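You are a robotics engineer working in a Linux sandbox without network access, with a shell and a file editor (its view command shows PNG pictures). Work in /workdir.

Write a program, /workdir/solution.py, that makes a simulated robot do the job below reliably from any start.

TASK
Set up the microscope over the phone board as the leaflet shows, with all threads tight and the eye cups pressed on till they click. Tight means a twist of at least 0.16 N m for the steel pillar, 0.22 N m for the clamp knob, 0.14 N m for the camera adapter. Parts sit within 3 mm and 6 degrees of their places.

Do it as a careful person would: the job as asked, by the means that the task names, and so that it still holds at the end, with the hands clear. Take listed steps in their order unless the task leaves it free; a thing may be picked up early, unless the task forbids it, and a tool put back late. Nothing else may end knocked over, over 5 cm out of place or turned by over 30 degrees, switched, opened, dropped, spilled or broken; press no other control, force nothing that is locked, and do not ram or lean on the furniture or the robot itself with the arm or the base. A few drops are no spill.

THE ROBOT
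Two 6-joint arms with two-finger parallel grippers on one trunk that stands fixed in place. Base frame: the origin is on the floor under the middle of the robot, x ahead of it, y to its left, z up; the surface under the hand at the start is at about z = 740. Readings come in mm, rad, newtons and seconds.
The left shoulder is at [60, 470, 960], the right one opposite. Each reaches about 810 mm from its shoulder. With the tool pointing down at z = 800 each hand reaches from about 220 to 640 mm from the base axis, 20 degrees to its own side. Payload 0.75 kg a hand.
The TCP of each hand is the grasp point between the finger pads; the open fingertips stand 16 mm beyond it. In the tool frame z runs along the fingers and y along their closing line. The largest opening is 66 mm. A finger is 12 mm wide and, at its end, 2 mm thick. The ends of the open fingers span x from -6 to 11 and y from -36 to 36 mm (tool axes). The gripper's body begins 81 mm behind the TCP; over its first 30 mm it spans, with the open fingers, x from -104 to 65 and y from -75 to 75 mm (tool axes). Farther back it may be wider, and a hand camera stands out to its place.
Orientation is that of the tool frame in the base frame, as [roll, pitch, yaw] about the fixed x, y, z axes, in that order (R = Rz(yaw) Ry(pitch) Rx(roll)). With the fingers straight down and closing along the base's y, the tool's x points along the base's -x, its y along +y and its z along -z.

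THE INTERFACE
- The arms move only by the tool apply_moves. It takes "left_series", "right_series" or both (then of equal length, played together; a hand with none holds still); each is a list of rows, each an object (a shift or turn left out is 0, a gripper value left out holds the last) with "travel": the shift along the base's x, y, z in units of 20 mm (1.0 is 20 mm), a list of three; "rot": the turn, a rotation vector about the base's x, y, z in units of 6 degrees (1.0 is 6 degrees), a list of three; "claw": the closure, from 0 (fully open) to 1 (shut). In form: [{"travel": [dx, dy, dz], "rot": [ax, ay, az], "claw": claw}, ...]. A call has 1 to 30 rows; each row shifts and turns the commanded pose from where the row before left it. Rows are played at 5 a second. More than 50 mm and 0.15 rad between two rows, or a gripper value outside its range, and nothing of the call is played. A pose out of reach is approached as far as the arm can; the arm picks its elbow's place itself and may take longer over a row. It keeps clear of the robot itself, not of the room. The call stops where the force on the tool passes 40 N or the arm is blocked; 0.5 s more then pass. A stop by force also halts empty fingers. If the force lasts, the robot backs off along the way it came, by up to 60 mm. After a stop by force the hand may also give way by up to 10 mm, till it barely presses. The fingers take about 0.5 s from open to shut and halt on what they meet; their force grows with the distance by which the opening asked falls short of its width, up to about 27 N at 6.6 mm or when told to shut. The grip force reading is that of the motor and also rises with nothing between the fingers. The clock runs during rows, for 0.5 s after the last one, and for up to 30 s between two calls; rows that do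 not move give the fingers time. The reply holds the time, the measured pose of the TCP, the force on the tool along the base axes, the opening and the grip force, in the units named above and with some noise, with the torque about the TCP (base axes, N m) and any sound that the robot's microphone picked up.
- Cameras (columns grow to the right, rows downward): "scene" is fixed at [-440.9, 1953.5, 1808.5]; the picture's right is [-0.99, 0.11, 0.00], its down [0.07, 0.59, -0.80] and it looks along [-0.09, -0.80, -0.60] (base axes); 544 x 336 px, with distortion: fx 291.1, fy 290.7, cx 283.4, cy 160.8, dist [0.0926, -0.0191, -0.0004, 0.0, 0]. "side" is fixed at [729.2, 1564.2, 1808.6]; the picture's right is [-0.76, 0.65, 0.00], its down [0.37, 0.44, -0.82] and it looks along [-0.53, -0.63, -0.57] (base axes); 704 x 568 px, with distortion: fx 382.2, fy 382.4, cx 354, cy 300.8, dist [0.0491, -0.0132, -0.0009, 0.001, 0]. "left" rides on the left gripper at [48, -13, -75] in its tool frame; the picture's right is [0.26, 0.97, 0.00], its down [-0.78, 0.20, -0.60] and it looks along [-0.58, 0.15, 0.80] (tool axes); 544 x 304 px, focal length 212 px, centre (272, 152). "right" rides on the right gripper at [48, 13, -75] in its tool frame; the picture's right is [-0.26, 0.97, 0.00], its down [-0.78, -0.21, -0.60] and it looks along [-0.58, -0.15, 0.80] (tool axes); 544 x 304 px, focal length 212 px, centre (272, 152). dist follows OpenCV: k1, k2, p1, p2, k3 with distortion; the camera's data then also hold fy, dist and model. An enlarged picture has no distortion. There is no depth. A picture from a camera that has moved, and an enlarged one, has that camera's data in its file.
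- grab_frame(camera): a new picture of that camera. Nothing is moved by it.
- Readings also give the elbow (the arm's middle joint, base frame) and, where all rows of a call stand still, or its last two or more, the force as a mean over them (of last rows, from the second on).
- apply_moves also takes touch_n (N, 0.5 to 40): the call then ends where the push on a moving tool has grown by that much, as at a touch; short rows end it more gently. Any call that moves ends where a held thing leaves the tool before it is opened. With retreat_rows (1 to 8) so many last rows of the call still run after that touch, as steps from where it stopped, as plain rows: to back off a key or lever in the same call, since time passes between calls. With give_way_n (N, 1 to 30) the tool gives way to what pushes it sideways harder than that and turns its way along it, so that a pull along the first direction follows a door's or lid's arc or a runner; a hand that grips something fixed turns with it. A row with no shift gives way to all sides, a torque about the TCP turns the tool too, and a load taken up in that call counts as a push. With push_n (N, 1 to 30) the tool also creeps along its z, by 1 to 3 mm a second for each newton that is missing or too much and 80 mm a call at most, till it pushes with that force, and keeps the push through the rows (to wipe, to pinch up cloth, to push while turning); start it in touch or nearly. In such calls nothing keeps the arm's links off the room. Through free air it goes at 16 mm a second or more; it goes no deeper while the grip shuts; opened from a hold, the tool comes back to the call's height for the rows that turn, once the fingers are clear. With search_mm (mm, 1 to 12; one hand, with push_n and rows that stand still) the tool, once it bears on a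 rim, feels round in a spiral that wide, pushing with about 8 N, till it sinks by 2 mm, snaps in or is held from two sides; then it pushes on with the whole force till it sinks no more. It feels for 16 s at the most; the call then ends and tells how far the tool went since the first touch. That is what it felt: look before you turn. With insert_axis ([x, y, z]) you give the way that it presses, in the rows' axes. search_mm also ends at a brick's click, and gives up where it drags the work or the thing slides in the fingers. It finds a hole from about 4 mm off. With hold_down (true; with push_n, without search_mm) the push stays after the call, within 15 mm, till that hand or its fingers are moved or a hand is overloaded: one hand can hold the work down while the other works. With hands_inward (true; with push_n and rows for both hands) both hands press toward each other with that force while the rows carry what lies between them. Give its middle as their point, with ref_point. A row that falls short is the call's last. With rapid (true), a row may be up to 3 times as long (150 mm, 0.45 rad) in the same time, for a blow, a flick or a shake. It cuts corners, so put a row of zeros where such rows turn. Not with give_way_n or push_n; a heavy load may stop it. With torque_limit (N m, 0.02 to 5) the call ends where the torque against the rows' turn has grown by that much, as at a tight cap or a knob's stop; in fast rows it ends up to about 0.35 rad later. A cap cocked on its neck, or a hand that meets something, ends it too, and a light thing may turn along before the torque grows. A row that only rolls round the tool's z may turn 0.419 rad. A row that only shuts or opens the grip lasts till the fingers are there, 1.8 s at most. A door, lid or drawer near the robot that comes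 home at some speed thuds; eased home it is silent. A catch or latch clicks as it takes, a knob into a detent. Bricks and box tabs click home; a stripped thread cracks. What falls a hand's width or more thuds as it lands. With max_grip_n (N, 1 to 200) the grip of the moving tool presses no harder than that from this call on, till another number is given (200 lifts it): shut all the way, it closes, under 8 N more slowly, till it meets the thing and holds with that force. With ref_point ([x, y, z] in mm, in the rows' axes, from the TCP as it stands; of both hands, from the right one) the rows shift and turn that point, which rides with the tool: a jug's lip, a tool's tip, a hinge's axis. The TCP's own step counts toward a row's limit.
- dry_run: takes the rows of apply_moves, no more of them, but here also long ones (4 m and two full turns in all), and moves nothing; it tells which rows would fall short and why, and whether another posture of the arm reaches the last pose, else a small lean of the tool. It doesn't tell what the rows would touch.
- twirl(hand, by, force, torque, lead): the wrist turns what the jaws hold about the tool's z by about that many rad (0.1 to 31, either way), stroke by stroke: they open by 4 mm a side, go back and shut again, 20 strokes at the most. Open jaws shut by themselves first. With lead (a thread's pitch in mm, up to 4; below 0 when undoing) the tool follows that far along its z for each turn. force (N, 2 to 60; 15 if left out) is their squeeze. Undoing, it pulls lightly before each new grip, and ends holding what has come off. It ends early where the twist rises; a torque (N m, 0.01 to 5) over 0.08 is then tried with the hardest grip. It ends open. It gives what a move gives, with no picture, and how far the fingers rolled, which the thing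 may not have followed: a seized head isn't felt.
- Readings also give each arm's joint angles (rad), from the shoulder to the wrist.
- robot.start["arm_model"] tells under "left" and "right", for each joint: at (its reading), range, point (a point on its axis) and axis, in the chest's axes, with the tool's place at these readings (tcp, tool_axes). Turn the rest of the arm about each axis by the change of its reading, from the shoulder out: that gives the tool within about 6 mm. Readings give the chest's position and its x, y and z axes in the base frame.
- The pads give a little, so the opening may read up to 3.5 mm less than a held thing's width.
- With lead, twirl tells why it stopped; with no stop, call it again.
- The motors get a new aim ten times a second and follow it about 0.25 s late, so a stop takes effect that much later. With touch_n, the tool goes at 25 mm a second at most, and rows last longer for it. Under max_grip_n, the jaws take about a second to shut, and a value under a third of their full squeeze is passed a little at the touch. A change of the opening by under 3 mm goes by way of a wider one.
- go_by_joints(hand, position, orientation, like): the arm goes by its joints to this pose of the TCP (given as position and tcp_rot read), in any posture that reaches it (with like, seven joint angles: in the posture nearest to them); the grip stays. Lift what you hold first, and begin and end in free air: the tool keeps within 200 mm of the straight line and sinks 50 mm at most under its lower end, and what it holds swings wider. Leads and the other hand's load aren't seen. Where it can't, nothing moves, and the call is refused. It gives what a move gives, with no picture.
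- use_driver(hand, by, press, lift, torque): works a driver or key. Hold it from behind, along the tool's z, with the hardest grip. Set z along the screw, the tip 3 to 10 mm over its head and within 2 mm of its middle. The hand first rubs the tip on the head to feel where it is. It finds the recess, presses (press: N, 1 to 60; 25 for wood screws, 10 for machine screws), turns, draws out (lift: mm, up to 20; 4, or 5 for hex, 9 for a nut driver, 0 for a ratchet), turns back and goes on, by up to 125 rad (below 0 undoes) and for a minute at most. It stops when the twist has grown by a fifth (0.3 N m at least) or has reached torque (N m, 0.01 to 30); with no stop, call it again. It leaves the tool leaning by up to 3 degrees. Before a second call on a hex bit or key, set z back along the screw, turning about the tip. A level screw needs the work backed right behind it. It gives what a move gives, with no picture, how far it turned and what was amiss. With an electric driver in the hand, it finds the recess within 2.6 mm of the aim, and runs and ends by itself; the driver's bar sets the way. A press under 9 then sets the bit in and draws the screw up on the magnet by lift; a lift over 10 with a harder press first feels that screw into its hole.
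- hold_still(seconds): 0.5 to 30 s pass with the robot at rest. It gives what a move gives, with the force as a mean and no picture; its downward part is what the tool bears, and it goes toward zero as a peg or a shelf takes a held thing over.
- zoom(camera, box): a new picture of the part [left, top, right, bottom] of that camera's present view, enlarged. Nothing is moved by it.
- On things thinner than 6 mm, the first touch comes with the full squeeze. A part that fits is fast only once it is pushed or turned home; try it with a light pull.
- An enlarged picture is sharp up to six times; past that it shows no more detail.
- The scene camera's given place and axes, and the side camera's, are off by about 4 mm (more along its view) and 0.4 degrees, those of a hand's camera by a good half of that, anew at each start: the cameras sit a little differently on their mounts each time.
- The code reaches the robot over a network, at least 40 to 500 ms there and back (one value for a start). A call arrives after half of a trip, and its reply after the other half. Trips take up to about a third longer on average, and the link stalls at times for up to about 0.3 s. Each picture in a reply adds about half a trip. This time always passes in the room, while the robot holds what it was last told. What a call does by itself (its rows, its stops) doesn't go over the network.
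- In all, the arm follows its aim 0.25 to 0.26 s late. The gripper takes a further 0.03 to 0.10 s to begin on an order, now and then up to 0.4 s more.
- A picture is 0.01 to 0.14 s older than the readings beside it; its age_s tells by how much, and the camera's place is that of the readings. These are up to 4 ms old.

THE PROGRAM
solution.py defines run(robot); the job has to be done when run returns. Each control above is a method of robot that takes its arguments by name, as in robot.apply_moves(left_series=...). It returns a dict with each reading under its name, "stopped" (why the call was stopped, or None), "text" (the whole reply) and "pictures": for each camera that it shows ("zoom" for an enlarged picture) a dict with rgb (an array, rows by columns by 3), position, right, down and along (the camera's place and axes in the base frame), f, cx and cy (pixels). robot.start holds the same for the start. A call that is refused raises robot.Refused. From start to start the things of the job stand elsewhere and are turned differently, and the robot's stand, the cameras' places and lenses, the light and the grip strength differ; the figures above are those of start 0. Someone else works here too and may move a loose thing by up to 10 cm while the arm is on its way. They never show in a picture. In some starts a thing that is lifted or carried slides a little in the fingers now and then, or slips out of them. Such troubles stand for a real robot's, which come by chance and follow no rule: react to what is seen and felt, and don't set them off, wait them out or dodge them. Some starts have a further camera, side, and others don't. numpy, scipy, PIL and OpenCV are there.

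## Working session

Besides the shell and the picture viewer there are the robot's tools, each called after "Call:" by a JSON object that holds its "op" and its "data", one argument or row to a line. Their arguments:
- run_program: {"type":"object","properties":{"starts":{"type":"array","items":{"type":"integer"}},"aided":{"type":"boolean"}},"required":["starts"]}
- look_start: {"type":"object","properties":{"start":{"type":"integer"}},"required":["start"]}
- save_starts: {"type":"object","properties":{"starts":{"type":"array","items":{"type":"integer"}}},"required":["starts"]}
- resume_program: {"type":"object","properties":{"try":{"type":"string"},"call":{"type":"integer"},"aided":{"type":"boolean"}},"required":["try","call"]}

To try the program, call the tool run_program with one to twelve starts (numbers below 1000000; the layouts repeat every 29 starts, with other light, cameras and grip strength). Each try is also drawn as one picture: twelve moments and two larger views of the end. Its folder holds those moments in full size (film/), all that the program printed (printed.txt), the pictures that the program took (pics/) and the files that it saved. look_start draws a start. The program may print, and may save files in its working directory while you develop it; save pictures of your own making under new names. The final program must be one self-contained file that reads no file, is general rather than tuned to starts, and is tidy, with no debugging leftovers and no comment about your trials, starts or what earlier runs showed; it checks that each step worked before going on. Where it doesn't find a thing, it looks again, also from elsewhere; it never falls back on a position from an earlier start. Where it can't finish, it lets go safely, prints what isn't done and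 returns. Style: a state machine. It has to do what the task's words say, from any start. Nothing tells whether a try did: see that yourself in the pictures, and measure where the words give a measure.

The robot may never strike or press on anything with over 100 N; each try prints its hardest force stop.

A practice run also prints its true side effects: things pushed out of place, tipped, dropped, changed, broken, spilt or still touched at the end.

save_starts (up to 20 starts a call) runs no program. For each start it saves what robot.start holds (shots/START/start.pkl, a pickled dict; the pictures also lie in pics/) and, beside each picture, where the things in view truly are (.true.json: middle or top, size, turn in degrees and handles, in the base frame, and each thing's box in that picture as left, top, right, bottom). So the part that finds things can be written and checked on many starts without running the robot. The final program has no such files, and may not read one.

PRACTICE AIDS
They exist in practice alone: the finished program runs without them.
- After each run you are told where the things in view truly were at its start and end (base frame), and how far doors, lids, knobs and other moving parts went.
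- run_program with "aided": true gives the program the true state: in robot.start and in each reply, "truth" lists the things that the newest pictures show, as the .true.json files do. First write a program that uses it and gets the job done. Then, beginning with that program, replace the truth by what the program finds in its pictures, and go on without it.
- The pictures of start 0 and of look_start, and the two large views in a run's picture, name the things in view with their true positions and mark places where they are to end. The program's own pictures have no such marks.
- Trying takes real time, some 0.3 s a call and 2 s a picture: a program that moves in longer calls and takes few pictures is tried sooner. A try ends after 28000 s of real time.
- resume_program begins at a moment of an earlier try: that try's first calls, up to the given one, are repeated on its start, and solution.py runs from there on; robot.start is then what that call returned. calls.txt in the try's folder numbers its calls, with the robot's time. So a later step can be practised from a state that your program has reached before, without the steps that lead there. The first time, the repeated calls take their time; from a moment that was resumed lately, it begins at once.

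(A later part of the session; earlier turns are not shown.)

```bash
cd /workdir; cat src/60_survey.py src/70_plan.py
```

```text
# --------------------------------------------------------------------------
# Finding things on the table
# --------------------------------------------------------------------------

def resting(name, lies, turns):
    """The ways a thing may stand, with its middle over the origin."""
    poses = [turn_z(a * DEG) @ T for T in lies for a in turns]
    return np.array([shift(*-apply(T, SHAPES[name].middle)[:2], 0) @ T for T in poses])


HALF, FULL = range(0, 180, 12), range(0, 360, 12)
LYING = [shift(0, 0, 5.2) @ turn_x(side * 87 * DEG) for side in (1, -1)]
RESTS = {name: resting(name, *ways) for name, ways in {
    **{name: ([EYE], [0]) for name in SHAPES},
    "stage mat": ([EYE], HALF), "board rest": ([EYE], HALF), "lamp holder": ([EYE], HALF),
    "phone board": ([shift(0, 0, 12)], FULL), "spot lamp": (LYING, FULL),
    "focus arm": ([EYE], FULL), "microscope head": ([EYE], FULL), "leaflet": ([EYE], range(-21, 22, 3)),
}.items()}
LOPSIDED = ("phone board", "spot lamp", "focus arm", "microscope head")
ROUND = [name for name, poses in RESTS.items() if len(poses) == 1 and name != "base"]


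def table_grid(step, low=(190, -730), high=(880, 520)):
    x, y = np.meshgrid(np.arange(low[0], high[0], step), np.arange(low[1], high[1], step), indexing="ij")
    return np.stack([x, y, np.full(x.shape, TABLE)], -1)


def looseness(thing, across, spin):
    """An unknown for a thing that rests on the table, turning about its middle."""
    lean = 5.0 if thing.name == "spot lamp" else 0.6
    spin = 0.01 if thing.name in ROUND else spin
    return Unknown(pose(p=thing.middle), spread(across, 0.7 + lean / 2, lean, spin), [thing])


class Search:
    """Explains the colours in some pictures by things that stand on the table."""

    STEP = 6

    def __init__(self, pictures, known):
        self.pictures, self.known, self.refuted = pictures, [], []
        self.cells = table_grid(self.STEP)
        views, bare = self.votes([picture.odds for picture in pictures])
        self.seen, self.bare = views > 0, bare > 0
        plain = cv2.erode(self.bare.astype(np.uint8), np.ones((5, 5))) > 0
        self.low = self.cells[plain].min(0)[:2] - 2.5 * self.STEP if plain.any() else np.zeros(2)
        self.busy = cv2.dilate((bare < 0.55 * views).astype(np.uint8), np.ones((5, 5))) > 0
        self.odds = []
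        for picture in pictures:
            rays, eye = picture.rays(2), picture.T[:3, 3]
            ground = eye + rays * ((TABLE - eye[2]) / np.minimum(rays[..., 2:], -1e-3))
            self.odds.append(picture.odds * np.pad((ground[..., :2] > self.low).all(-1) & (ground[..., 0] < 1100), 1))
        for thing in known:
            self.explain(thing)

    def votes(self, odds):
        """For each cell, how many pictures show it, and how many show it as bare table."""
        views, bare = np.zeros((2,) + self.cells.shape[:2])
        for picture, planes in zip(self.pictures, odds):
            local = apply(inv(picture.T), self.cells)
            pixels = picture.project(local)
            table = picture.sample(planes[-1], pixels / 2 + 0.75)[..., 0]
            seen = picture.inside(pixels) & (local[..., 2] > 20) & (table != 0)
            views, bare = views + seen, bare + seen * (table > 0)
        return views, bare

    def strange(self):
        """The cells that are neither bare nor explained."""
        views, bare = self.votes(self.odds)
        return cv2.morphologyEx(((views > 0) & (bare == 0)).astype(np.uint8), cv2.MORPH_OPEN, np.ones((3, 3)))

    def blocks(self):
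        """The wall beside the table, and low blocks over whatever else lies on it."""
        found = [block((-200, self.low[1] - 200, 0), (1200, self.low[1] + 3, 1600))]
        for x, y, wide, high, area in cv2.connectedComponentsWithStats(self.strange())[2][1:]:
            if area * self.STEP ** 2 > 2500 and area > 0.4 * wide * high:
                found.append(block(self.cells[y, x], self.cells[y + high - 1, x + wide - 1] + 45 * UP))
        return found

    def explain(self, thing):
        """Takes the thing's pixels out of the evidence for others."""
        self.known.append(thing)
        self.bare |= self.seen & (thing.shape.distance(apply(inv(thing.T), self.cells + 6 * UP)) < 8)
        for picture, odds in zip(self.pictures, self.odds):
            eye = apply(inv(thing.T), picture.T[:3, 3])
            rays = picture.rays(2) @ thing.T[:3, :3]
            covered = thing.shape.hides(eye, eye + 1500 * rays.reshape(-1, 3), 1.5).reshape(rays.shape[:2])
            odds[:, 1:-1, 1:-1] *= ~covered

    def score(self, name, poses):
        total, middles = np.zeros(len(poses)), poses[:, :3, :3] @ SHAPES[name].middle + poses[:, :3, 3]
        for picture, odds in zip(self.pictures, self.odds):
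            local = apply(inv(picture.T), middles)
            border = -picture.f * SHAPES[name].size / np.maximum(local[:, 2:], 20)
            near = np.flatnonzero((local[:, 2] > 20) & picture.inside(picture.project(local), border))
            for part in np.array_split(near, len(near) // 2000 + 1):
                total[part] += picture.likeness(SHAPES[name], poses[part], odds)
        return total

    def openness(self, radius):
        """For each cell, the share of bare table in a ring round it."""
        steps = np.arange(-15, 16) * self.STEP
        ring = (abs(np.hypot(steps, steps[:, None]) - radius - 10) < 8).astype(np.float32)
        bare, seen = (cv2.filter2D(cells.astype(np.float32), -1, ring) for cells in (self.bare, self.seen))
        return np.clip(bare / (seen + 1), 0, 1)

    def candidates(self, name, where, count):
        """The best places for one kind of thing."""
        usable = np.zeros(self.busy.shape, bool)
        every = int(SHAPES[name].size / 90 + 1.4)
        usable[::every, ::every] = True
        for place in [place for kind, place in self.refuted if kind == name]:
            usable &= np.linalg.norm(self.cells[..., :2] - place, axis=-1) > 20
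        usable &= self.cells[..., 0] > 600 if name == "leaflet" else self.seen if name in ROUND else self.busy
        usable &= where(self.cells)
        alone = self.openness(min(SHAPES[name].size, 70))[usable] ** (3 * (name != "leaflet"))
        places, alone = self.cells[usable][alone > 0.02], alone[alone > 0.02]
        poses = np.repeat(RESTS[name][None], len(places), 0)
        poses[..., :3, 3] += places[:, None]
        scores = self.score(name, poses.reshape(-1, 4, 4)).reshape(poses.shape[:2]) * alone[:, None]
        found = []
        for _ in range(count):
            if not scores.size or scores.max() <= 0:
                break
            place = places[scores.max(1).argmax()]
            near = np.linalg.norm(places - place, axis=1) < max(25, 0.6 * SHAPES[name].size)
            for _ in range(1 + (name in LOPSIDED)):
                i, j = np.unravel_index((scores * near[:, None]).argmax(), scores.shape)
                found.append((name, self.polish(name, poses[i, j]), place[:2]))
                scores[np.ix_(near, RESTS[name][:, :3, 1:3].reshape(-1, 6) @ poses[i, j, :3, 1:3].ravel() > 1.5)] = 0
            scores[near] = 0
        return found

    def polish(self, name, T):
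        rng, middle = np.random.default_rng(0), pose(p=apply(T, SHAPES[name].middle))
        for size in (1.0, 0.4):
            steps = rng.normal(size=(60, 6)) * size * (3.5, 3.5, 0, 0, 0, 0 if name in ROUND else 0.08)
            poses = np.concatenate([[T], middle @ nudges(steps) @ inv(middle) @ T])
            T = poses[self.score(name, poses).argmax()]
        return T

    def confirm(self, name, T):
        """Fits the edges; returns the thing and the share of its edges that are there."""
        thing = Thing(name, T)
        evidence = np.array([p.likeness(thing.shape, T[None], odds)[0] for p, odds in zip(self.pictures, self.odds)])
        pictures = [self.pictures[k] for k in np.argsort(-evidence)[:2] if evidence[k] > 0.1 * evidence.max()]
        unknowns = [looseness(thing, max(3.0, thing.shape.size / 25), 5.0)]
        unknowns += [Unknown(p.T, spread(0.7, 0.7, 0.15, 0.15), [p]) for p in pictures[1:]]
        fit = Fit(pictures, [thing], unknowns, self.known)
        fit.run(2)
        note("confirm", name, thing.T[:3, 3], fit.share(thing), fit=fit)  # DEV
        for unknown in unknowns[1:]:
            unknown.place(unknown.start)
        return thing, fit.share(thing)

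    def find(self, names, where=lambda cells: True):
        """Those of the named things that the pictures show; the big ones are sought first."""
        missing, found = list(names), []
        for size in (150, 60, 0, 0, 0):
            kinds = [name for name in dict.fromkeys(missing) if SHAPES[name].size > size]
            options = [o for name in kinds for o in self.candidates(name, where, 2 + missing.count(name))]
            checked = {}
            while options:
                weights = [self.score(name, T[None])[0] * checked.get(id(T), (None, 0.9))[1] ** 2
                           for name, T, _ in options]
                name, T, place = options[int(np.argmax(weights))]
                if max(weights) < 40:
                    break
                if id(T) not in checked:
                    checked[id(T)] = self.confirm(name, T)
                    continue
                thing, share = checked[id(T)]
                if share > 0.52 and not any(self.overlap(thing, other) for other in self.known):
                    note("found", name, thing.T[:3, 3], max(weights), share)  # DEV
                    found += [thing] + [Thing("board rest", thing.T @ shift(0, 0, -12))] * (name == "phone board")
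                    for each in found[-1 - (name == "phone board"):]:
                        self.explain(each)
                    missing.remove(name)
                options = [o for o in options if o[0] in missing and o[1] is not T]
                self.refuted.append((name, place))
        return found

    @staticmethod
    def overlap(thing, other):
        inner = apply(inv(other.T) @ thing.T, thing.shape.patches[:, :3] - thing.shape.patches[:, 3:6])
        return (other.shape.distance(inner) < 0).mean() > 0.15


# --------------------------------------------------------------------------
# Planning: how to hold each part, and by which stops it gets to its place
# --------------------------------------------------------------------------

class Hold:
    """A way to hold a part: the tool's pose in the part's frame, and the width between the pads."""

    def __init__(self, point, bite, width, azimuth, tilt):
        pad = (3.6 + 3 * np.sign(tilt) * (bite < 3), 0, TIP - bite)
        self.T = shift(*point) @ turn_z(azimuth * DEG) @ turn_y((180 - tilt) * DEG) @ shift(*-np.array(pad))
        self.point, self.pad, self.width, self.tilt = np.array(point, float), shift(*pad), width, tilt
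        self.opening = min(OPEN, width + 18, 1.8 * width)
        self.cost = (tilt / (25 if bite < 3 else 70)) ** 2 + 0.6 * (tilt < 0)


def holds(name, *ways):
    """Those of the given ways at which the hand fits round the part."""
    every = [Hold(point, bite, width, azimuth, tilt) for point, bite, width, azimuths, tilts in ways
             for azimuth in azimuths for tilt in tilts]

    def fits(hold):
        finger = FINGER_BALLS + (0, hold.width / 2 + 0.6, 0, 0)
        balls = np.vstack([finger, finger * (1, -1, 1, 1), PALM_BALLS, (48, 0, -80, 28)])
        return (SHAPES[name].distance(apply(hold.T, balls[:, :3])) > balls[:, 3]).all()
    return [hold for hold in every if fits(hold)]


TILTS, STEEP = (-40, -25, -12, 0, 12, 22, 32, 42), (-35, -20, 0, 15, 25, 35, 45, 55)
HOLDS = {name: holds(name, *ways) for name, ways in {
    "stage mat": [((0, 0, 3), 1.5, 56, [90], TILTS)],
    "phone board": [((0, 0, 1.4), 1.2, 26, [90, 270], TILTS)],
    "spot lamp": [((0, 0, 38), 4, 13.8, [side + a for side in (90, 270) for a in (-60, -22, -12, 0, 12, 22, 60)],
                   (-90, -70, -55, -42, 35, 50, 70, 90))],
    "steel pillar": [((0, 0, 85), 10, 28, [0], (33, 39, 45, 52))],
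    "red collar": [((0, 0, 12), 7, 36, [0], STEEP)],
    "focus arm": [((0, 0, 24), 9, 36, [-30, -15, 0, 15, 30, 150, 165, 180, 195, 210], TILTS)],
    "brass washer": [((0, 0, 2.2), 1.3, 32, [0], TILTS)],
    "clamp knob": [((0, 0, 15.5), 5, 39.6, [0], STEEP)],
    "microscope head": [((14, 0, 80), 10, 55.2, [0, 180], TILTS), ((PORT_X, 0, 103.5), 4, 25.8, range(0, 360, 30), TILTS)],
    "camera adapter": [((0, 0, 19), 8, 30, [0], STEEP)],
    "blue camera": [((0, 0, 34), 8, 38, [0], STEEP)],
    "eyepiece": [((0, 0, 33), 7, 30, [0], STEEP)],
    "eye cup": [((0, 0, 12), 3.5, 36, [0], TILTS)],
}.items()}
SPIN = 15 * DEG
BACK = 45.0


def symmetries(name):
    turns = np.arange(24) * SPIN if name in ROUND else [0, np.pi] if name == "stage mat" else [0]
    return np.array([turn_z(a) for a in turns])


class Place:
    """Where a part may rest: on the table, or on a host from which it comes free `rise` mm higher."""

    def __init__(self, seat, host=None, rise=0.0, twist=0.0, thread=0.0, click=False):
        self.seat, self.host, self.rise, self.twist, self.thread, self.click = seat, host, rise, twist, thread, click

    @property
    def T(self):
        return self.host.T @ self.seat if self.host else self.seat

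    def lifted(self, height):
        """The change of pose that draws a part off this place."""
        return pose(p=height * (self.T[:3, 2] if self.host else UP))


class Leg:
    """One carry. `pick` and `put` are the turns about its own axis at which the part is met."""

    def __init__(self, thing, arm, hold, source, pick, target, put):
        self.thing, self.arm, self.hold = thing, arm, hold
        self.source, self.pick, self.target, self.put = source, pick, target, put
        self.goal = target.T @ put

    def tool(self, height, side=(0, 0)):
        """The tool's pose that has the held part so far off its goal."""
        return self.goal @ shift(*side, height) @ inv(self.arm.held.T)

    def foot(self, tool=None):
        """Where the held part is, seen from its goal."""
        return (inv(self.goal) @ (self.arm.tool() if tool is None else tool) @ self.arm.held.T)[:3, 3]


class Planner:
    STOP = 5.0

    def __init__(self, rig, scene):
        self.arms, self.scene, self.failures = rig.arms, scene, []

    def awkwardness(self, arm, thing, tools, opening):
        """A cost for each row of tool poses; infinite where one is out of reach or in the way of something."""
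        q = arm.solve(tools)
        free = leeway(q).min(1)
        cost = np.where((free > 0.06) & (abs(np.diff(q, axis=1)).max((1, 2)) < 1.3), 4 * np.exp(-abs(free) / 0.13), np.inf)
        good = np.isfinite(cost)
        if good.any():
            gaps = self.scene.gaps(*arm.balls(q[good].reshape(-1, 6), opening), self.scene.obstacles(thing))
            gaps = gaps.reshape(len(gaps), good.sum(), -1).min(2)
            gaps[0] += 1.5 * (gaps[0] < 0)
            cost[good] += np.where(gaps > -2, 3 * np.exp(-np.maximum(gaps, 0) / 6) - 4 * np.minimum(gaps, 0), np.inf).sum(0)
        for failed, T in self.failures:
            cost += 6 * (failed is arm) * (abs(tools[:, 0] - T) * (1, 1, 1, 0.015) < 0.3).all((1, 2))
        return cost

    def costs(self, thing, place):
        """The cost of meeting the part at a place, for each arm, hold and symmetry."""
        options, turns = HOLDS[thing.name], symmetries(thing.name)
        tools = place.T @ turns @ np.array([hold.T for hold in options])[:, None]
        tools = np.stack([tools @ shift(0, 0, -BACK), tools, place.lifted(place.rise + 25) @ tools], 2)
        costs = np.zeros((len(self.arms),) + tools.shape[:2])
        for opening in {hold.opening for hold in options}:
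            same = np.array([hold.opening == opening for hold in options])
            for k, arm in enumerate(self.arms):
                cost = self.awkwardness(arm, thing, tools[same].reshape(-1, 3, 4, 4), opening)
                costs[k, same] = cost.reshape(-1, len(turns))
        return costs

    @staticmethod
    def sweeps(costs):
        """For each spin, how many steps the hand can turn clockwise from it."""
        free, steps = np.ones(costs.shape, bool), np.zeros(costs.shape, int)
        for k in range(1, 13):
            free &= np.roll(costs, k, -1) < 5
            steps += free
        return steps

    def stops(self, thing, bare, arms):
        """Places where the part may be put down on its way, in reach of the given arms."""
        rest = LYING[int(thing.T[2, 1] < 0)] if thing.name == "spot lamp" else EYE
        turns = [0] if thing.name in ROUND else range(0, 180 if thing.name == "stage mat" else 360, 30)
        rests = resting(thing.name, [rest], turns)
        reach = np.max([np.linalg.norm(bare - arm.shoulder, axis=1) for arm in arms], axis=0)
        bare, reach = bare[reach < 730], reach[reach < 730]
        patches, others = thing.shape.patches[::5, :3], self.scene.obstacles(thing)
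        room = np.array([self.scene.gaps(bare[:, None] + apply(T, patches), 0.0, others)[1:].min(0, initial=Scene.FAR)
                         for T in rests])
        merit = np.minimum(room.max(0), 40) - 0.15 * abs(reach - 520) - 0.5 * np.maximum(280 - bare[:, 0], 0)
        merit[room.max(0) < 16] = -np.inf
        places = []
        for _ in range(12 if thing.name in ROUND else 7):
            if merit.max(initial=-np.inf) > -np.inf:
                k = merit.argmax()
                merit[np.linalg.norm(bare - bare[k], axis=1) < 45] = -np.inf
                places += [Place(pose(p=bare[k]) @ T) for T in rests[room[:, k] >= 16]]
        if thing.name == "spot lamp":
            base = self.scene.base
            for y in (SOCKET_Y, -SOCKET_Y):
                seat = shift(STAGE_X, y, PLATE)
                if not any(t.host is base and t is not thing and norm(t.seat[:3, 3] - seat[:3, 3]) < 5
                           for t in self.scene.things):
                    places += [Place(seat @ turn_z(a * np.pi / 2), base, 16) for a in range(4)]
        return places

    def plan(self, thing, source, target, bare, direct=False):
        """The cost and the first leg of the cheapest way from the source to the target."""
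        own = np.array([hold.cost for hold in HOLDS[thing.name]]) + np.array([[0.0], [0.3]])
        at_source, at_target = self.costs(thing, source), self.costs(thing, target)
        at_target[1] += 2
        if target.twist:
            steps = self.sweeps(at_target)
            at_target += np.where(steps < 3, np.inf, 0.8 * np.maximum(9 - steps, 0))
        picks, puts = at_source.min(2) + own, at_target.min(2) + own
        places, costs = [target], [at_target]
        if not direct and np.isfinite(picks.min()) and (picks + puts - own).min() > puts.min() + self.STOP + 2:
            places += self.stops(thing, bare, [self.arms[ends.min(1).argmin()] for ends in (picks, puts)])
            costs += [self.costs(thing, place) + 2.0 * bool(place.host) for place in places[1:]]
        least = np.array([cost.min(2) for cost in costs]).reshape(len(places), -1)
        hops = np.array([(row + least + own.ravel()).min(1) for row in least]) + self.STOP
        onward = np.r_[0, np.full(len(places) - 1, np.inf)]
        for _ in range(3):
            onward = np.minimum(onward, (hops + onward).min(1))
        totals = picks.ravel() + least + onward[:, None]
        stop, way = np.unravel_index(totals.argmin(), totals.shape)
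        k, h = np.unravel_index(way, own.shape)
        turns = symmetries(thing.name)
        leg = Leg(thing, self.arms[k], HOLDS[thing.name][h], source, turns[at_source[k, h].argmin()],
                  places[stop], turns[costs[stop][k, h].argmin()])
        leg.info = ("plan", thing.name, self.arms[k].name, "tilt", HOLDS[thing.name][h].tilt, "hold", h, "total", totals.min(), "pick", at_source[k, h].min(), "put", costs[stop][k, h].min(), "stop", stop, places[stop].T[:3, 3])  # DEV
        return totals.min(), leg
```

```bash
cd /workdir; cat src/80_skills.py
```

```text
# --------------------------------------------------------------------------
# Skills: looking, taking, fitting, screwing
# --------------------------------------------------------------------------

class Lost(Trouble):
    """A thing is not where it was thought to be."""


class Grip:
    """A part between the fingers, at the pose T in the tool frame."""

    def __init__(self, thing, hold, T):
        self.thing, self.hold, self.T, self.weight = thing, hold, T, WEIGHTS.get(thing.name, 0.3)

    def balls(self):
        patches = self.thing.shape.patches[::3]
        return np.c_[apply(self.T, patches[:, :3] - 2 * patches[:, 3:6]), np.full(len(patches), 3.0)]


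class Eyes:
    """Measures poses with a hand's camera. They come out in that arm's own reckoning,
    so what is left of its calibration errors cancels."""

    def __init__(self, scene):
        self.scene = scene

    def on_table(self, arm, thing):
        picture = arm.snap(thing.corners(14))
        seen = Thing(thing.name, thing.T)
        fit = Fit([picture], [seen], [looseness(seen, 3.5, 5.0)], [t for t in self.scene.things if t is not thing])
        fit.run()
        note("table", thing.name, fit.share(seen), offset(thing.T, seen.T) * D6, fit=fit)  # DEV
        if fit.share(seen) < 0.5:
            raise Lost(f"the {thing.name} is not where it was")
        thing.T = seen.T
        return thing.T

    def in_hand(self, arm, picture, slack=1.0):
        grip = arm.held
        seen = Body(grip.thing.shape, picture.tool @ grip.T)
        cov = np.diag((slack * np.array([1.5, 0.4, 1.5, 1.0 * DEG, 3 * DEG, 1.2 * DEG])) ** 2)
        others = [t for t in self.scene.things if t is not grip.thing]
        fit = Fit([picture], [seen], [Unknown(picture.tool @ grip.hold.pad, cov, [seen])], others)
        fit.run()
        T = unspun(grip.thing, inv(picture.tool) @ seen.T, grip.T)
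        note("hand", grip.thing.name, fit.share(seen), offset(grip.T, T) * D6, "open", arm.opening, fit=fit)  # DEV
        if fit.share(seen) > 0.45:
            grip.T = T
        return fit.share(seen) > 0.45

    def on_stand(self, arm, picture, thing, play):
        """Fits the picture to the stand and to one thing on it within its play, and lets the stand
        follow what was seen. Returns the thing's pose for this arm and its pose on the stand, or
        None twice if too little of it shows."""
        camera, seen = picture.T, Body(thing.shape, thing.T)
        others = [t for t in self.scene.things if t is not thing and not (arm.held and t is arm.held.thing)]
        stand = [t for t in others if t.chain()[-1] is self.scene.base]
        if arm.held:
            picture.blockers.append(Body(arm.held.thing.shape, inv(arm.mount()) @ arm.held.T, 0.8))
        about = pose(p=picture.tool[:3, 3])
        unknowns = [Unknown(about, spread(1.5, 1.2, 0.3, 0.5), [picture]), Unknown(thing.T, play, [seen])]
        fit = Fit([picture], stand + [seen], unknowns, others)
        fit.run()
        T, change = unspun(thing, seen.T, thing.T), camera @ inv(picture.T)
        note("stand", thing.name, fit.share(seen), "of %.0f" % fit.support.get(id(seen), (0, 0))[1], "arm", offset(thing.T, change @ thing.T) * D6, "play", offset(thing.T, T) * D6, fit=fit)  # DEV
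        picture.T = camera
        if fit.share(seen) < 0.45:
            return None, None
        slid = self.scene.slide(change, about[:3, 3], 0.7)
        return change @ T, slid @ T

    def sight(self, arm, q, thing):
        """How much of the thing's edges the hand's camera would show at this posture."""
        blockers = finger_bodies(inv(arm.mount()), arm.opening)
        if arm.held:
            blockers.append(Body(arm.held.thing.shape, inv(arm.mount()) @ arm.held.T))
        others = [t for t in self.scene.things if not (arm.held and t is arm.held.thing)]
        return arm.rig.blank(arm.camera(q), blockers).outline(thing, others)[3].sum()

    def find_stand(self, arm):
        """Measures the base anew, since twisting and pressing may have shifted it."""
        scene, base = self.scene, self.scene.base
        for reach in (4.0, 15.0, 30.0):
            postures = scene.viewpoints(arm, base.middle + 30 * UP, 240, 340, arm.opening, 55 * DEG)
            postures = sorted(postures, key=lambda q: norm((q - arm.goal) * LEVERS))[:24:3]
            if not postures:
                continue
            scene.go(arm, max(postures, key=lambda q: self.sight(arm, q, base)))
            picture = arm.snap(base.corners(2 * reach))
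            camera, stand = picture.T, [t for t in scene.things if t.chain()[-1] is base]
            fit = Fit([picture], stand, [Unknown(base.T, spread(reach, 1, 0.3, reach / 2), [picture])], scene.things)
            if reach > 5:
                fit.glance(0)
            fit.run(4)
            note("find stand", fit.share(base), offset(base.T, camera @ inv(picture.T) @ base.T) * D6, fit=fit)  # DEV
            if fit.share(base) > 0.6:
                return scene.slide(camera @ inv(picture.T), base.middle, 1.0)
        raise Trouble("the base is not where it was")


def unspun(thing, T, like):
    """A round thing's turn about its axis cannot be seen, so it keeps the one it had."""
    return T @ turn_z(-offset(like, T)[5]) if thing.name in ROUND else T


class Hands:
    def __init__(self, scene):
        self.scene, self.eyes = scene, Eyes(scene)

    @staticmethod
    def reach(arm, T, limit=0.7, speed=60.0, **options):
        """Goes straight to a tool pose and settles there."""
        def miss(tool):
            change = offset(T, tool)
            return norm(change[:3]) + 40 * norm(change[3:])
        arm.slide(T, speed, **options)
        if miss(arm.tool()) > 10:
            raise Blocked(f"something is in the {arm.name} hand's way")
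        arm.settle(miss, limit)

    @staticmethod
    def holds(arm, width):
        return width - 5 < arm.opening < width + 2.5

    def close(self, arm, width):
        arm.fingers(width + 2, 0)
        note("close", arm.opening, width, arm.grip)  # DEV
        if not self.holds(arm, width):
            raise Lost("the fingers did not close on the part")

    def locate(self, arm, thing):
        if not thing.host:
            return self.eyes.on_table(arm, thing)
        own, _ = self.eyes.on_stand(arm, arm.snap(thing.corners(20)), thing, spread(1, 2, 1.5, 2))
        if own is None:
            raise Lost(f"the {thing.name} is not where it was")
        return own

    def take(self, leg):
        arm, thing, grasp = leg.arm, leg.thing, leg.pick @ leg.hold.T
        self.scene.go(arm, arm.solve(thing.T @ grasp @ shift(0, 0, -BACK)), leg.hold.opening)
        T = self.locate(arm, thing)
        self.reach(arm, T @ grasp @ shift(0, 0, -BACK / 2), 4.0)
        self.reach(arm, T @ grasp, 1.1, 40)
        self.close(arm, leg.hold.width)
        held = inv(arm.tool()) @ T @ leg.pick
        held[1, 3] -= (held @ leg.hold.T @ leg.hold.pad)[1, 3]
        arm.held = Grip(thing, leg.hold, held)
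        self.scene.mount(thing, None, None)
        arm.slide(leg.source.lifted(leg.source.rise + 25) @ arm.tool(arm.goal), 45)
        note("lifted lag", (arm.goal - arm.q) * 1000, arm.force)  # DEV
        self.look_at_load(arm, arm.snap(apply(arm.tool() @ held, Body(thing.shape, EYE).corners(6))))

    def look_at_load(self, arm, picture):
        if not self.holds(arm, arm.held.hold.width):
            raise Lost(f"the {arm.held.thing.name} slipped out")
        if not self.eyes.in_hand(arm, picture) and not self.eyes.in_hand(arm, picture, 3.0):
            raise Trouble(f"the {arm.held.thing.name} is not seen in the hand")

    def look(self, leg):
        """Measures the held part and its place in one picture."""
        arm, place = leg.arm, leg.target
        mouth = apply(place.T, list(itertools.product((-32, 32), (-32, 32), (place.rise - 22, place.rise))))
        picture = arm.snap(np.vstack([mouth, Body(leg.thing.shape, arm.tool() @ arm.held.T).corners(5)]))
        self.look_at_load(arm, picture)
        if place.host:
            play = spread(0.4, 0.3, 0.2, 1.5 * (place.host is not self.scene.base) + 0.01)
            host, _ = self.eyes.on_stand(arm, picture, place.host, play)
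            leg.goal = leg.goal if host is None else host @ place.seat @ leg.put

    def hover(self, leg):
        """Brings the part over its place, by way of a spot from which the camera sees that place."""
        arm, place = leg.arm, leg.target
        leg.goal = place.T @ leg.put
        above = place.lifted(place.rise + 16) @ leg.goal @ inv(arm.held.T)
        back = unit((arm.mount()[:3, 2] @ above[:3, :3].T) * (-1, -1, 0))
        spots = arm.solve(np.array([pose(p=d * (back + 0.2 * UP)) @ above for d in (0, 30, 60)]))
        usable = (leeway(spots) > 0.1) & (self.scene.room(arm, spots) > 6)
        sights = np.array([self.eyes.sight(arm, q, place.host) if place.host else 0 for q in spots]) * usable
        spot = np.argmax(sights >= min(0.6 * sights.max(), 40))
        note("sights", sights)  # DEV
        self.scene.go(arm, spots[spot])
        self.look(leg)
        if spot:
            self.scene.go(arm, arm.solve(leg.tool(place.rise + 16)))

    def lower(self, leg):
        """Sets the part down on the table."""
        arm = leg.arm
        self.reach(arm, shift(0, 0, 4) @ leg.tool(0), 2.5)
        arm.slide(shift(0, 0, -2) @ leg.tool(0), 12)

    def enter(self, leg):
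        """Feels the part into the mouth of its place, and moves the goal to where it went in."""
        arm, place = leg.arm, leg.target
        shallow = place.rise < 4
        for k in range(16):
            side = 0.55 * np.sqrt(k) * np.array([np.cos(2.4 * k), np.sin(2.4 * k)]) * (not shallow)
            start = np.r_[side, place.rise + 2.5]
            arm.slide(leg.tool(start[2], side), 40)
            if k % 3 == 2 and not shallow:
                self.look(leg)
                arm.slide(leg.tool(start[2], side), 40)
            arm.settle(lambda T: norm((leg.foot(T) - start) * (1, 1, 0.3)), 0.5 if shallow or k else 0.7)
            before = leg.foot()  # DEV
            arm.slide(leg.tool(max(place.rise - 6, place.thread - 2), side), 12)
            if shallow:
                self.look(leg)
            foot = leg.foot()
            note("peck", k, side, before, foot, arm.force, arm.opening)  # DEV
            if not self.holds(arm, leg.hold.width):
                raise Lost(f"the {leg.thing.name} slipped out")
            if shallow and abs(foot[:2]).max() < 0.55 + 0.2 * place.rise and foot[2] < 0.4 + place.rise / 2:
                return
            if not shallow and foot[2] < max(place.rise - 2.8, (place.rise + place.thread) / 2):
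                leg.goal = leg.goal @ shift(*(side + foot[:2]) / 2, 0)
                return
        raise Trouble(f"the {leg.thing.name} does not go in")

    def sink(self, leg):
        """Slides the part home; where it sticks, the hand eases off and goes on from there."""
        arm = leg.arm
        for _ in range(12):
            height = leg.foot()[2]
            if leg.target.rise < 4:
                return
            arm.slide(leg.tool(max(height - 18, -3.5)), 25)
            foot = leg.foot()
            note("sink", height, foot, arm.force, arm.opening)  # DEV
            if foot[2] < 1.2 or (foot[2] < 3 and foot[2] > height - 0.5):
                return
            if foot[2] > height - 1:
                arm.slide(leg.tool(foot[2] + 2), 25)
        raise Trouble(f"the {leg.thing.name} sticks on its way in")

    def press(self, leg):
        """Presses the part on, harder each time, till it clicks."""
        arm, heard = leg.arm, len(leg.arm.rig.sounds)
        for force in (4, 8, 12, 16, 20, 24):
            arm.slide(leg.tool(0), 12, push=-force * leg.goal[:3, 2])
            note("press", force, leg.foot(), arm.force, arm.rig.sounds[heard:])  # DEV
            if any("click" in sound for sound in arm.rig.sounds[heard:]):
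                return
        raise Trouble(f"the {leg.thing.name} does not click")

    def let_go(self, leg):
        """Eases off, opens and draws back."""
        arm, grip = leg.arm, leg.arm.held
        here = arm.tool()
        grip.thing.T, arm.held = here @ grip.T, None
        arm.fingers(grip.hold.opening)
        arm.slide(here @ shift(0, 0, -BACK), 50)


class Screwing:
    """Turns a part in by swinging the whole hand round its axis, stroke by stroke. The joints'
    friction shows in the twist that is read, so the twist counts from what the free turns gave."""

    PIECE, PROBE, PITCH = 33 * DEG, 11 * DEG, 1.5

    def __init__(self, hands, leg):
        self.hands, self.leg, self.arm, self.scene = hands, leg, leg.arm, hands.scene
        self.turned, self.angles, self.twists = 0.0, [], []
        self.low, self.high = self.sweep()

    def grasp(self, angle, height):
        return self.leg.goal @ shift(0, 0, height) @ turn_z(angle) @ self.leg.hold.T

    @property
    def angle(self):
        return heading(inv(self.leg.goal) @ self.arm.tool() @ inv(self.leg.hold.T))

    @property
    def height(self):
        return max(self.leg.target.thread - self.PITCH * self.turned / (2 * np.pi), 0)

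    def sweep(self):
        """The angles between which the hand can swing."""
        arm, leg, angles = self.arm, self.leg, np.arange(-43, 44) * 4 * DEG
        free = np.ones(len(angles), bool)
        for height in (0, leg.target.thread):
            q = arm.solve(np.array([self.grasp(a, height) for a in angles]))
            gaps = self.scene.gaps(*arm.balls(q, leg.hold.opening), self.scene.obstacles(leg.thing))
            free &= (leeway(q) > 0.12) & (gaps.min(0) > 2) & (abs(np.gradient(q, axis=0)).max(1) < 0.3)
        free[43] = True
        ends = np.flatnonzero(np.r_[True, ~free, True]) - 1
        low, high = angles[ends[ends < 43].max() + 1], angles[ends[ends > 43].min() - 1]
        note("sweep", low / DEG, high / DEG)  # DEV
        if high - low < 30 * DEG:
            raise Trouble(f"there is no room to turn the {leg.thing.name}")
        return low, high

    def rise(self, k):
        """By how much the k-th twist from the end exceeds that of the free turns near its angle."""
        angles, twists = np.array(self.angles[:-3]), np.array(self.twists[:-3])
        if len(twists) < 6:
            return 0.0
        near = np.argsort(abs(angles - self.angles[-k]))[:max(6, len(twists) // 3)]
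        return self.twists[-k] - np.median(twists[near])

    def stroke(self):
        """One swing in pieces, short ones where the twist rises; tells whether the part is tight."""
        arm, leg = self.arm, self.leg
        start, first, done = inv(leg.goal) @ arm.tool(), self.angle, 0.0
        while first - done > self.low + 3 * DEG:
            left = first - done - self.low
            piece = left / np.ceil(left / (self.PROBE if self.rise(1) > 0.55 * leg.target.twist else self.PIECE))
            path = arm.solve(np.array([leg.goal @ shift(0, 0, -self.PITCH * a / (2 * np.pi)) @ turn_z(-a) @ start
                                       for a in done + np.linspace(0, piece, 10)]))
            arm.follow(arm.timed(path, 150), push=-2.5 * UP)
            done, self.turned = done + piece, self.turned + piece
            lever = (arm.tool() - leg.goal)[:3, 3] / 1000
            self.angles.append(first - done)
            self.twists.append(arm.moment[2] + np.cross(lever, arm.force)[2])
            rises = [self.rise(k) for k in (1, 2, 3)] if len(self.twists) > 2 else [0.0]
            note("  piece %.0f at %.0f twist %.2f rise %.2f" % (self.turned / DEG, self.angles[-1] / DEG, self.twists[-1], rises[0]), (arm.tool() - arm.tool(arm.goal))[:3, 3], arm.opening)  # DEV
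            if np.mean(rises) > leg.target.twist and min(rises) > 0.5 * leg.target.twist:
                return True
            if not self.hands.holds(arm, leg.hold.width):
                break
        return False

    def regrip(self):
        """Lets go, swings back, finds the axis again and closes on it."""
        arm, leg, thing = self.arm, self.leg, self.leg.thing
        arm.held = None
        self.scene.mount(thing, leg.target.host, leg.target.seat @ leg.put @ shift(0, 0, self.height))
        arm.fingers(leg.hold.width + 14)
        path = arm.solve(np.array([self.grasp(a, self.height) for a in np.linspace(self.angle, self.high, 30)]))
        arm.follow(arm.timed(path, 230))
        own, T = self.hands.eyes.on_stand(arm, arm.snap(thing.corners(15)), thing, spread(0.3, 1.2, 0.1, 0.01))
        if own is not None:
            note("height", self.height, (inv(leg.target.T) @ T)[2, 3], truth(thing.name))  # DEV
            leg.goal = leg.goal @ shift(*apply(inv(leg.goal) @ own, leg.hold.point)[:2], 0)
        self.hands.reach(arm, self.grasp(self.high, self.height), 2.0)
        self.hands.close(arm, leg.hold.width)
        point = apply(leg.goal, leg.hold.point + self.height * UP)
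        leg.goal = pose(p=-apply(inv(arm.tool()), point)[1] * arm.tool()[:3, 1] * (1, 1, 0)) @ leg.goal
        arm.held = Grip(thing, leg.hold, inv(arm.tool()) @ leg.goal @ shift(0, 0, self.height))
        arm.held.weight = 0.0

    def run(self):
        most = 2 * np.pi * (self.leg.target.thread / self.PITCH + 2.5)
        self.arm.held.weight *= 0.5
        while not self.stroke():
            if self.turned > most:
                raise Trouble(f"the {self.leg.thing.name} does not get tight")
            self.regrip()
```

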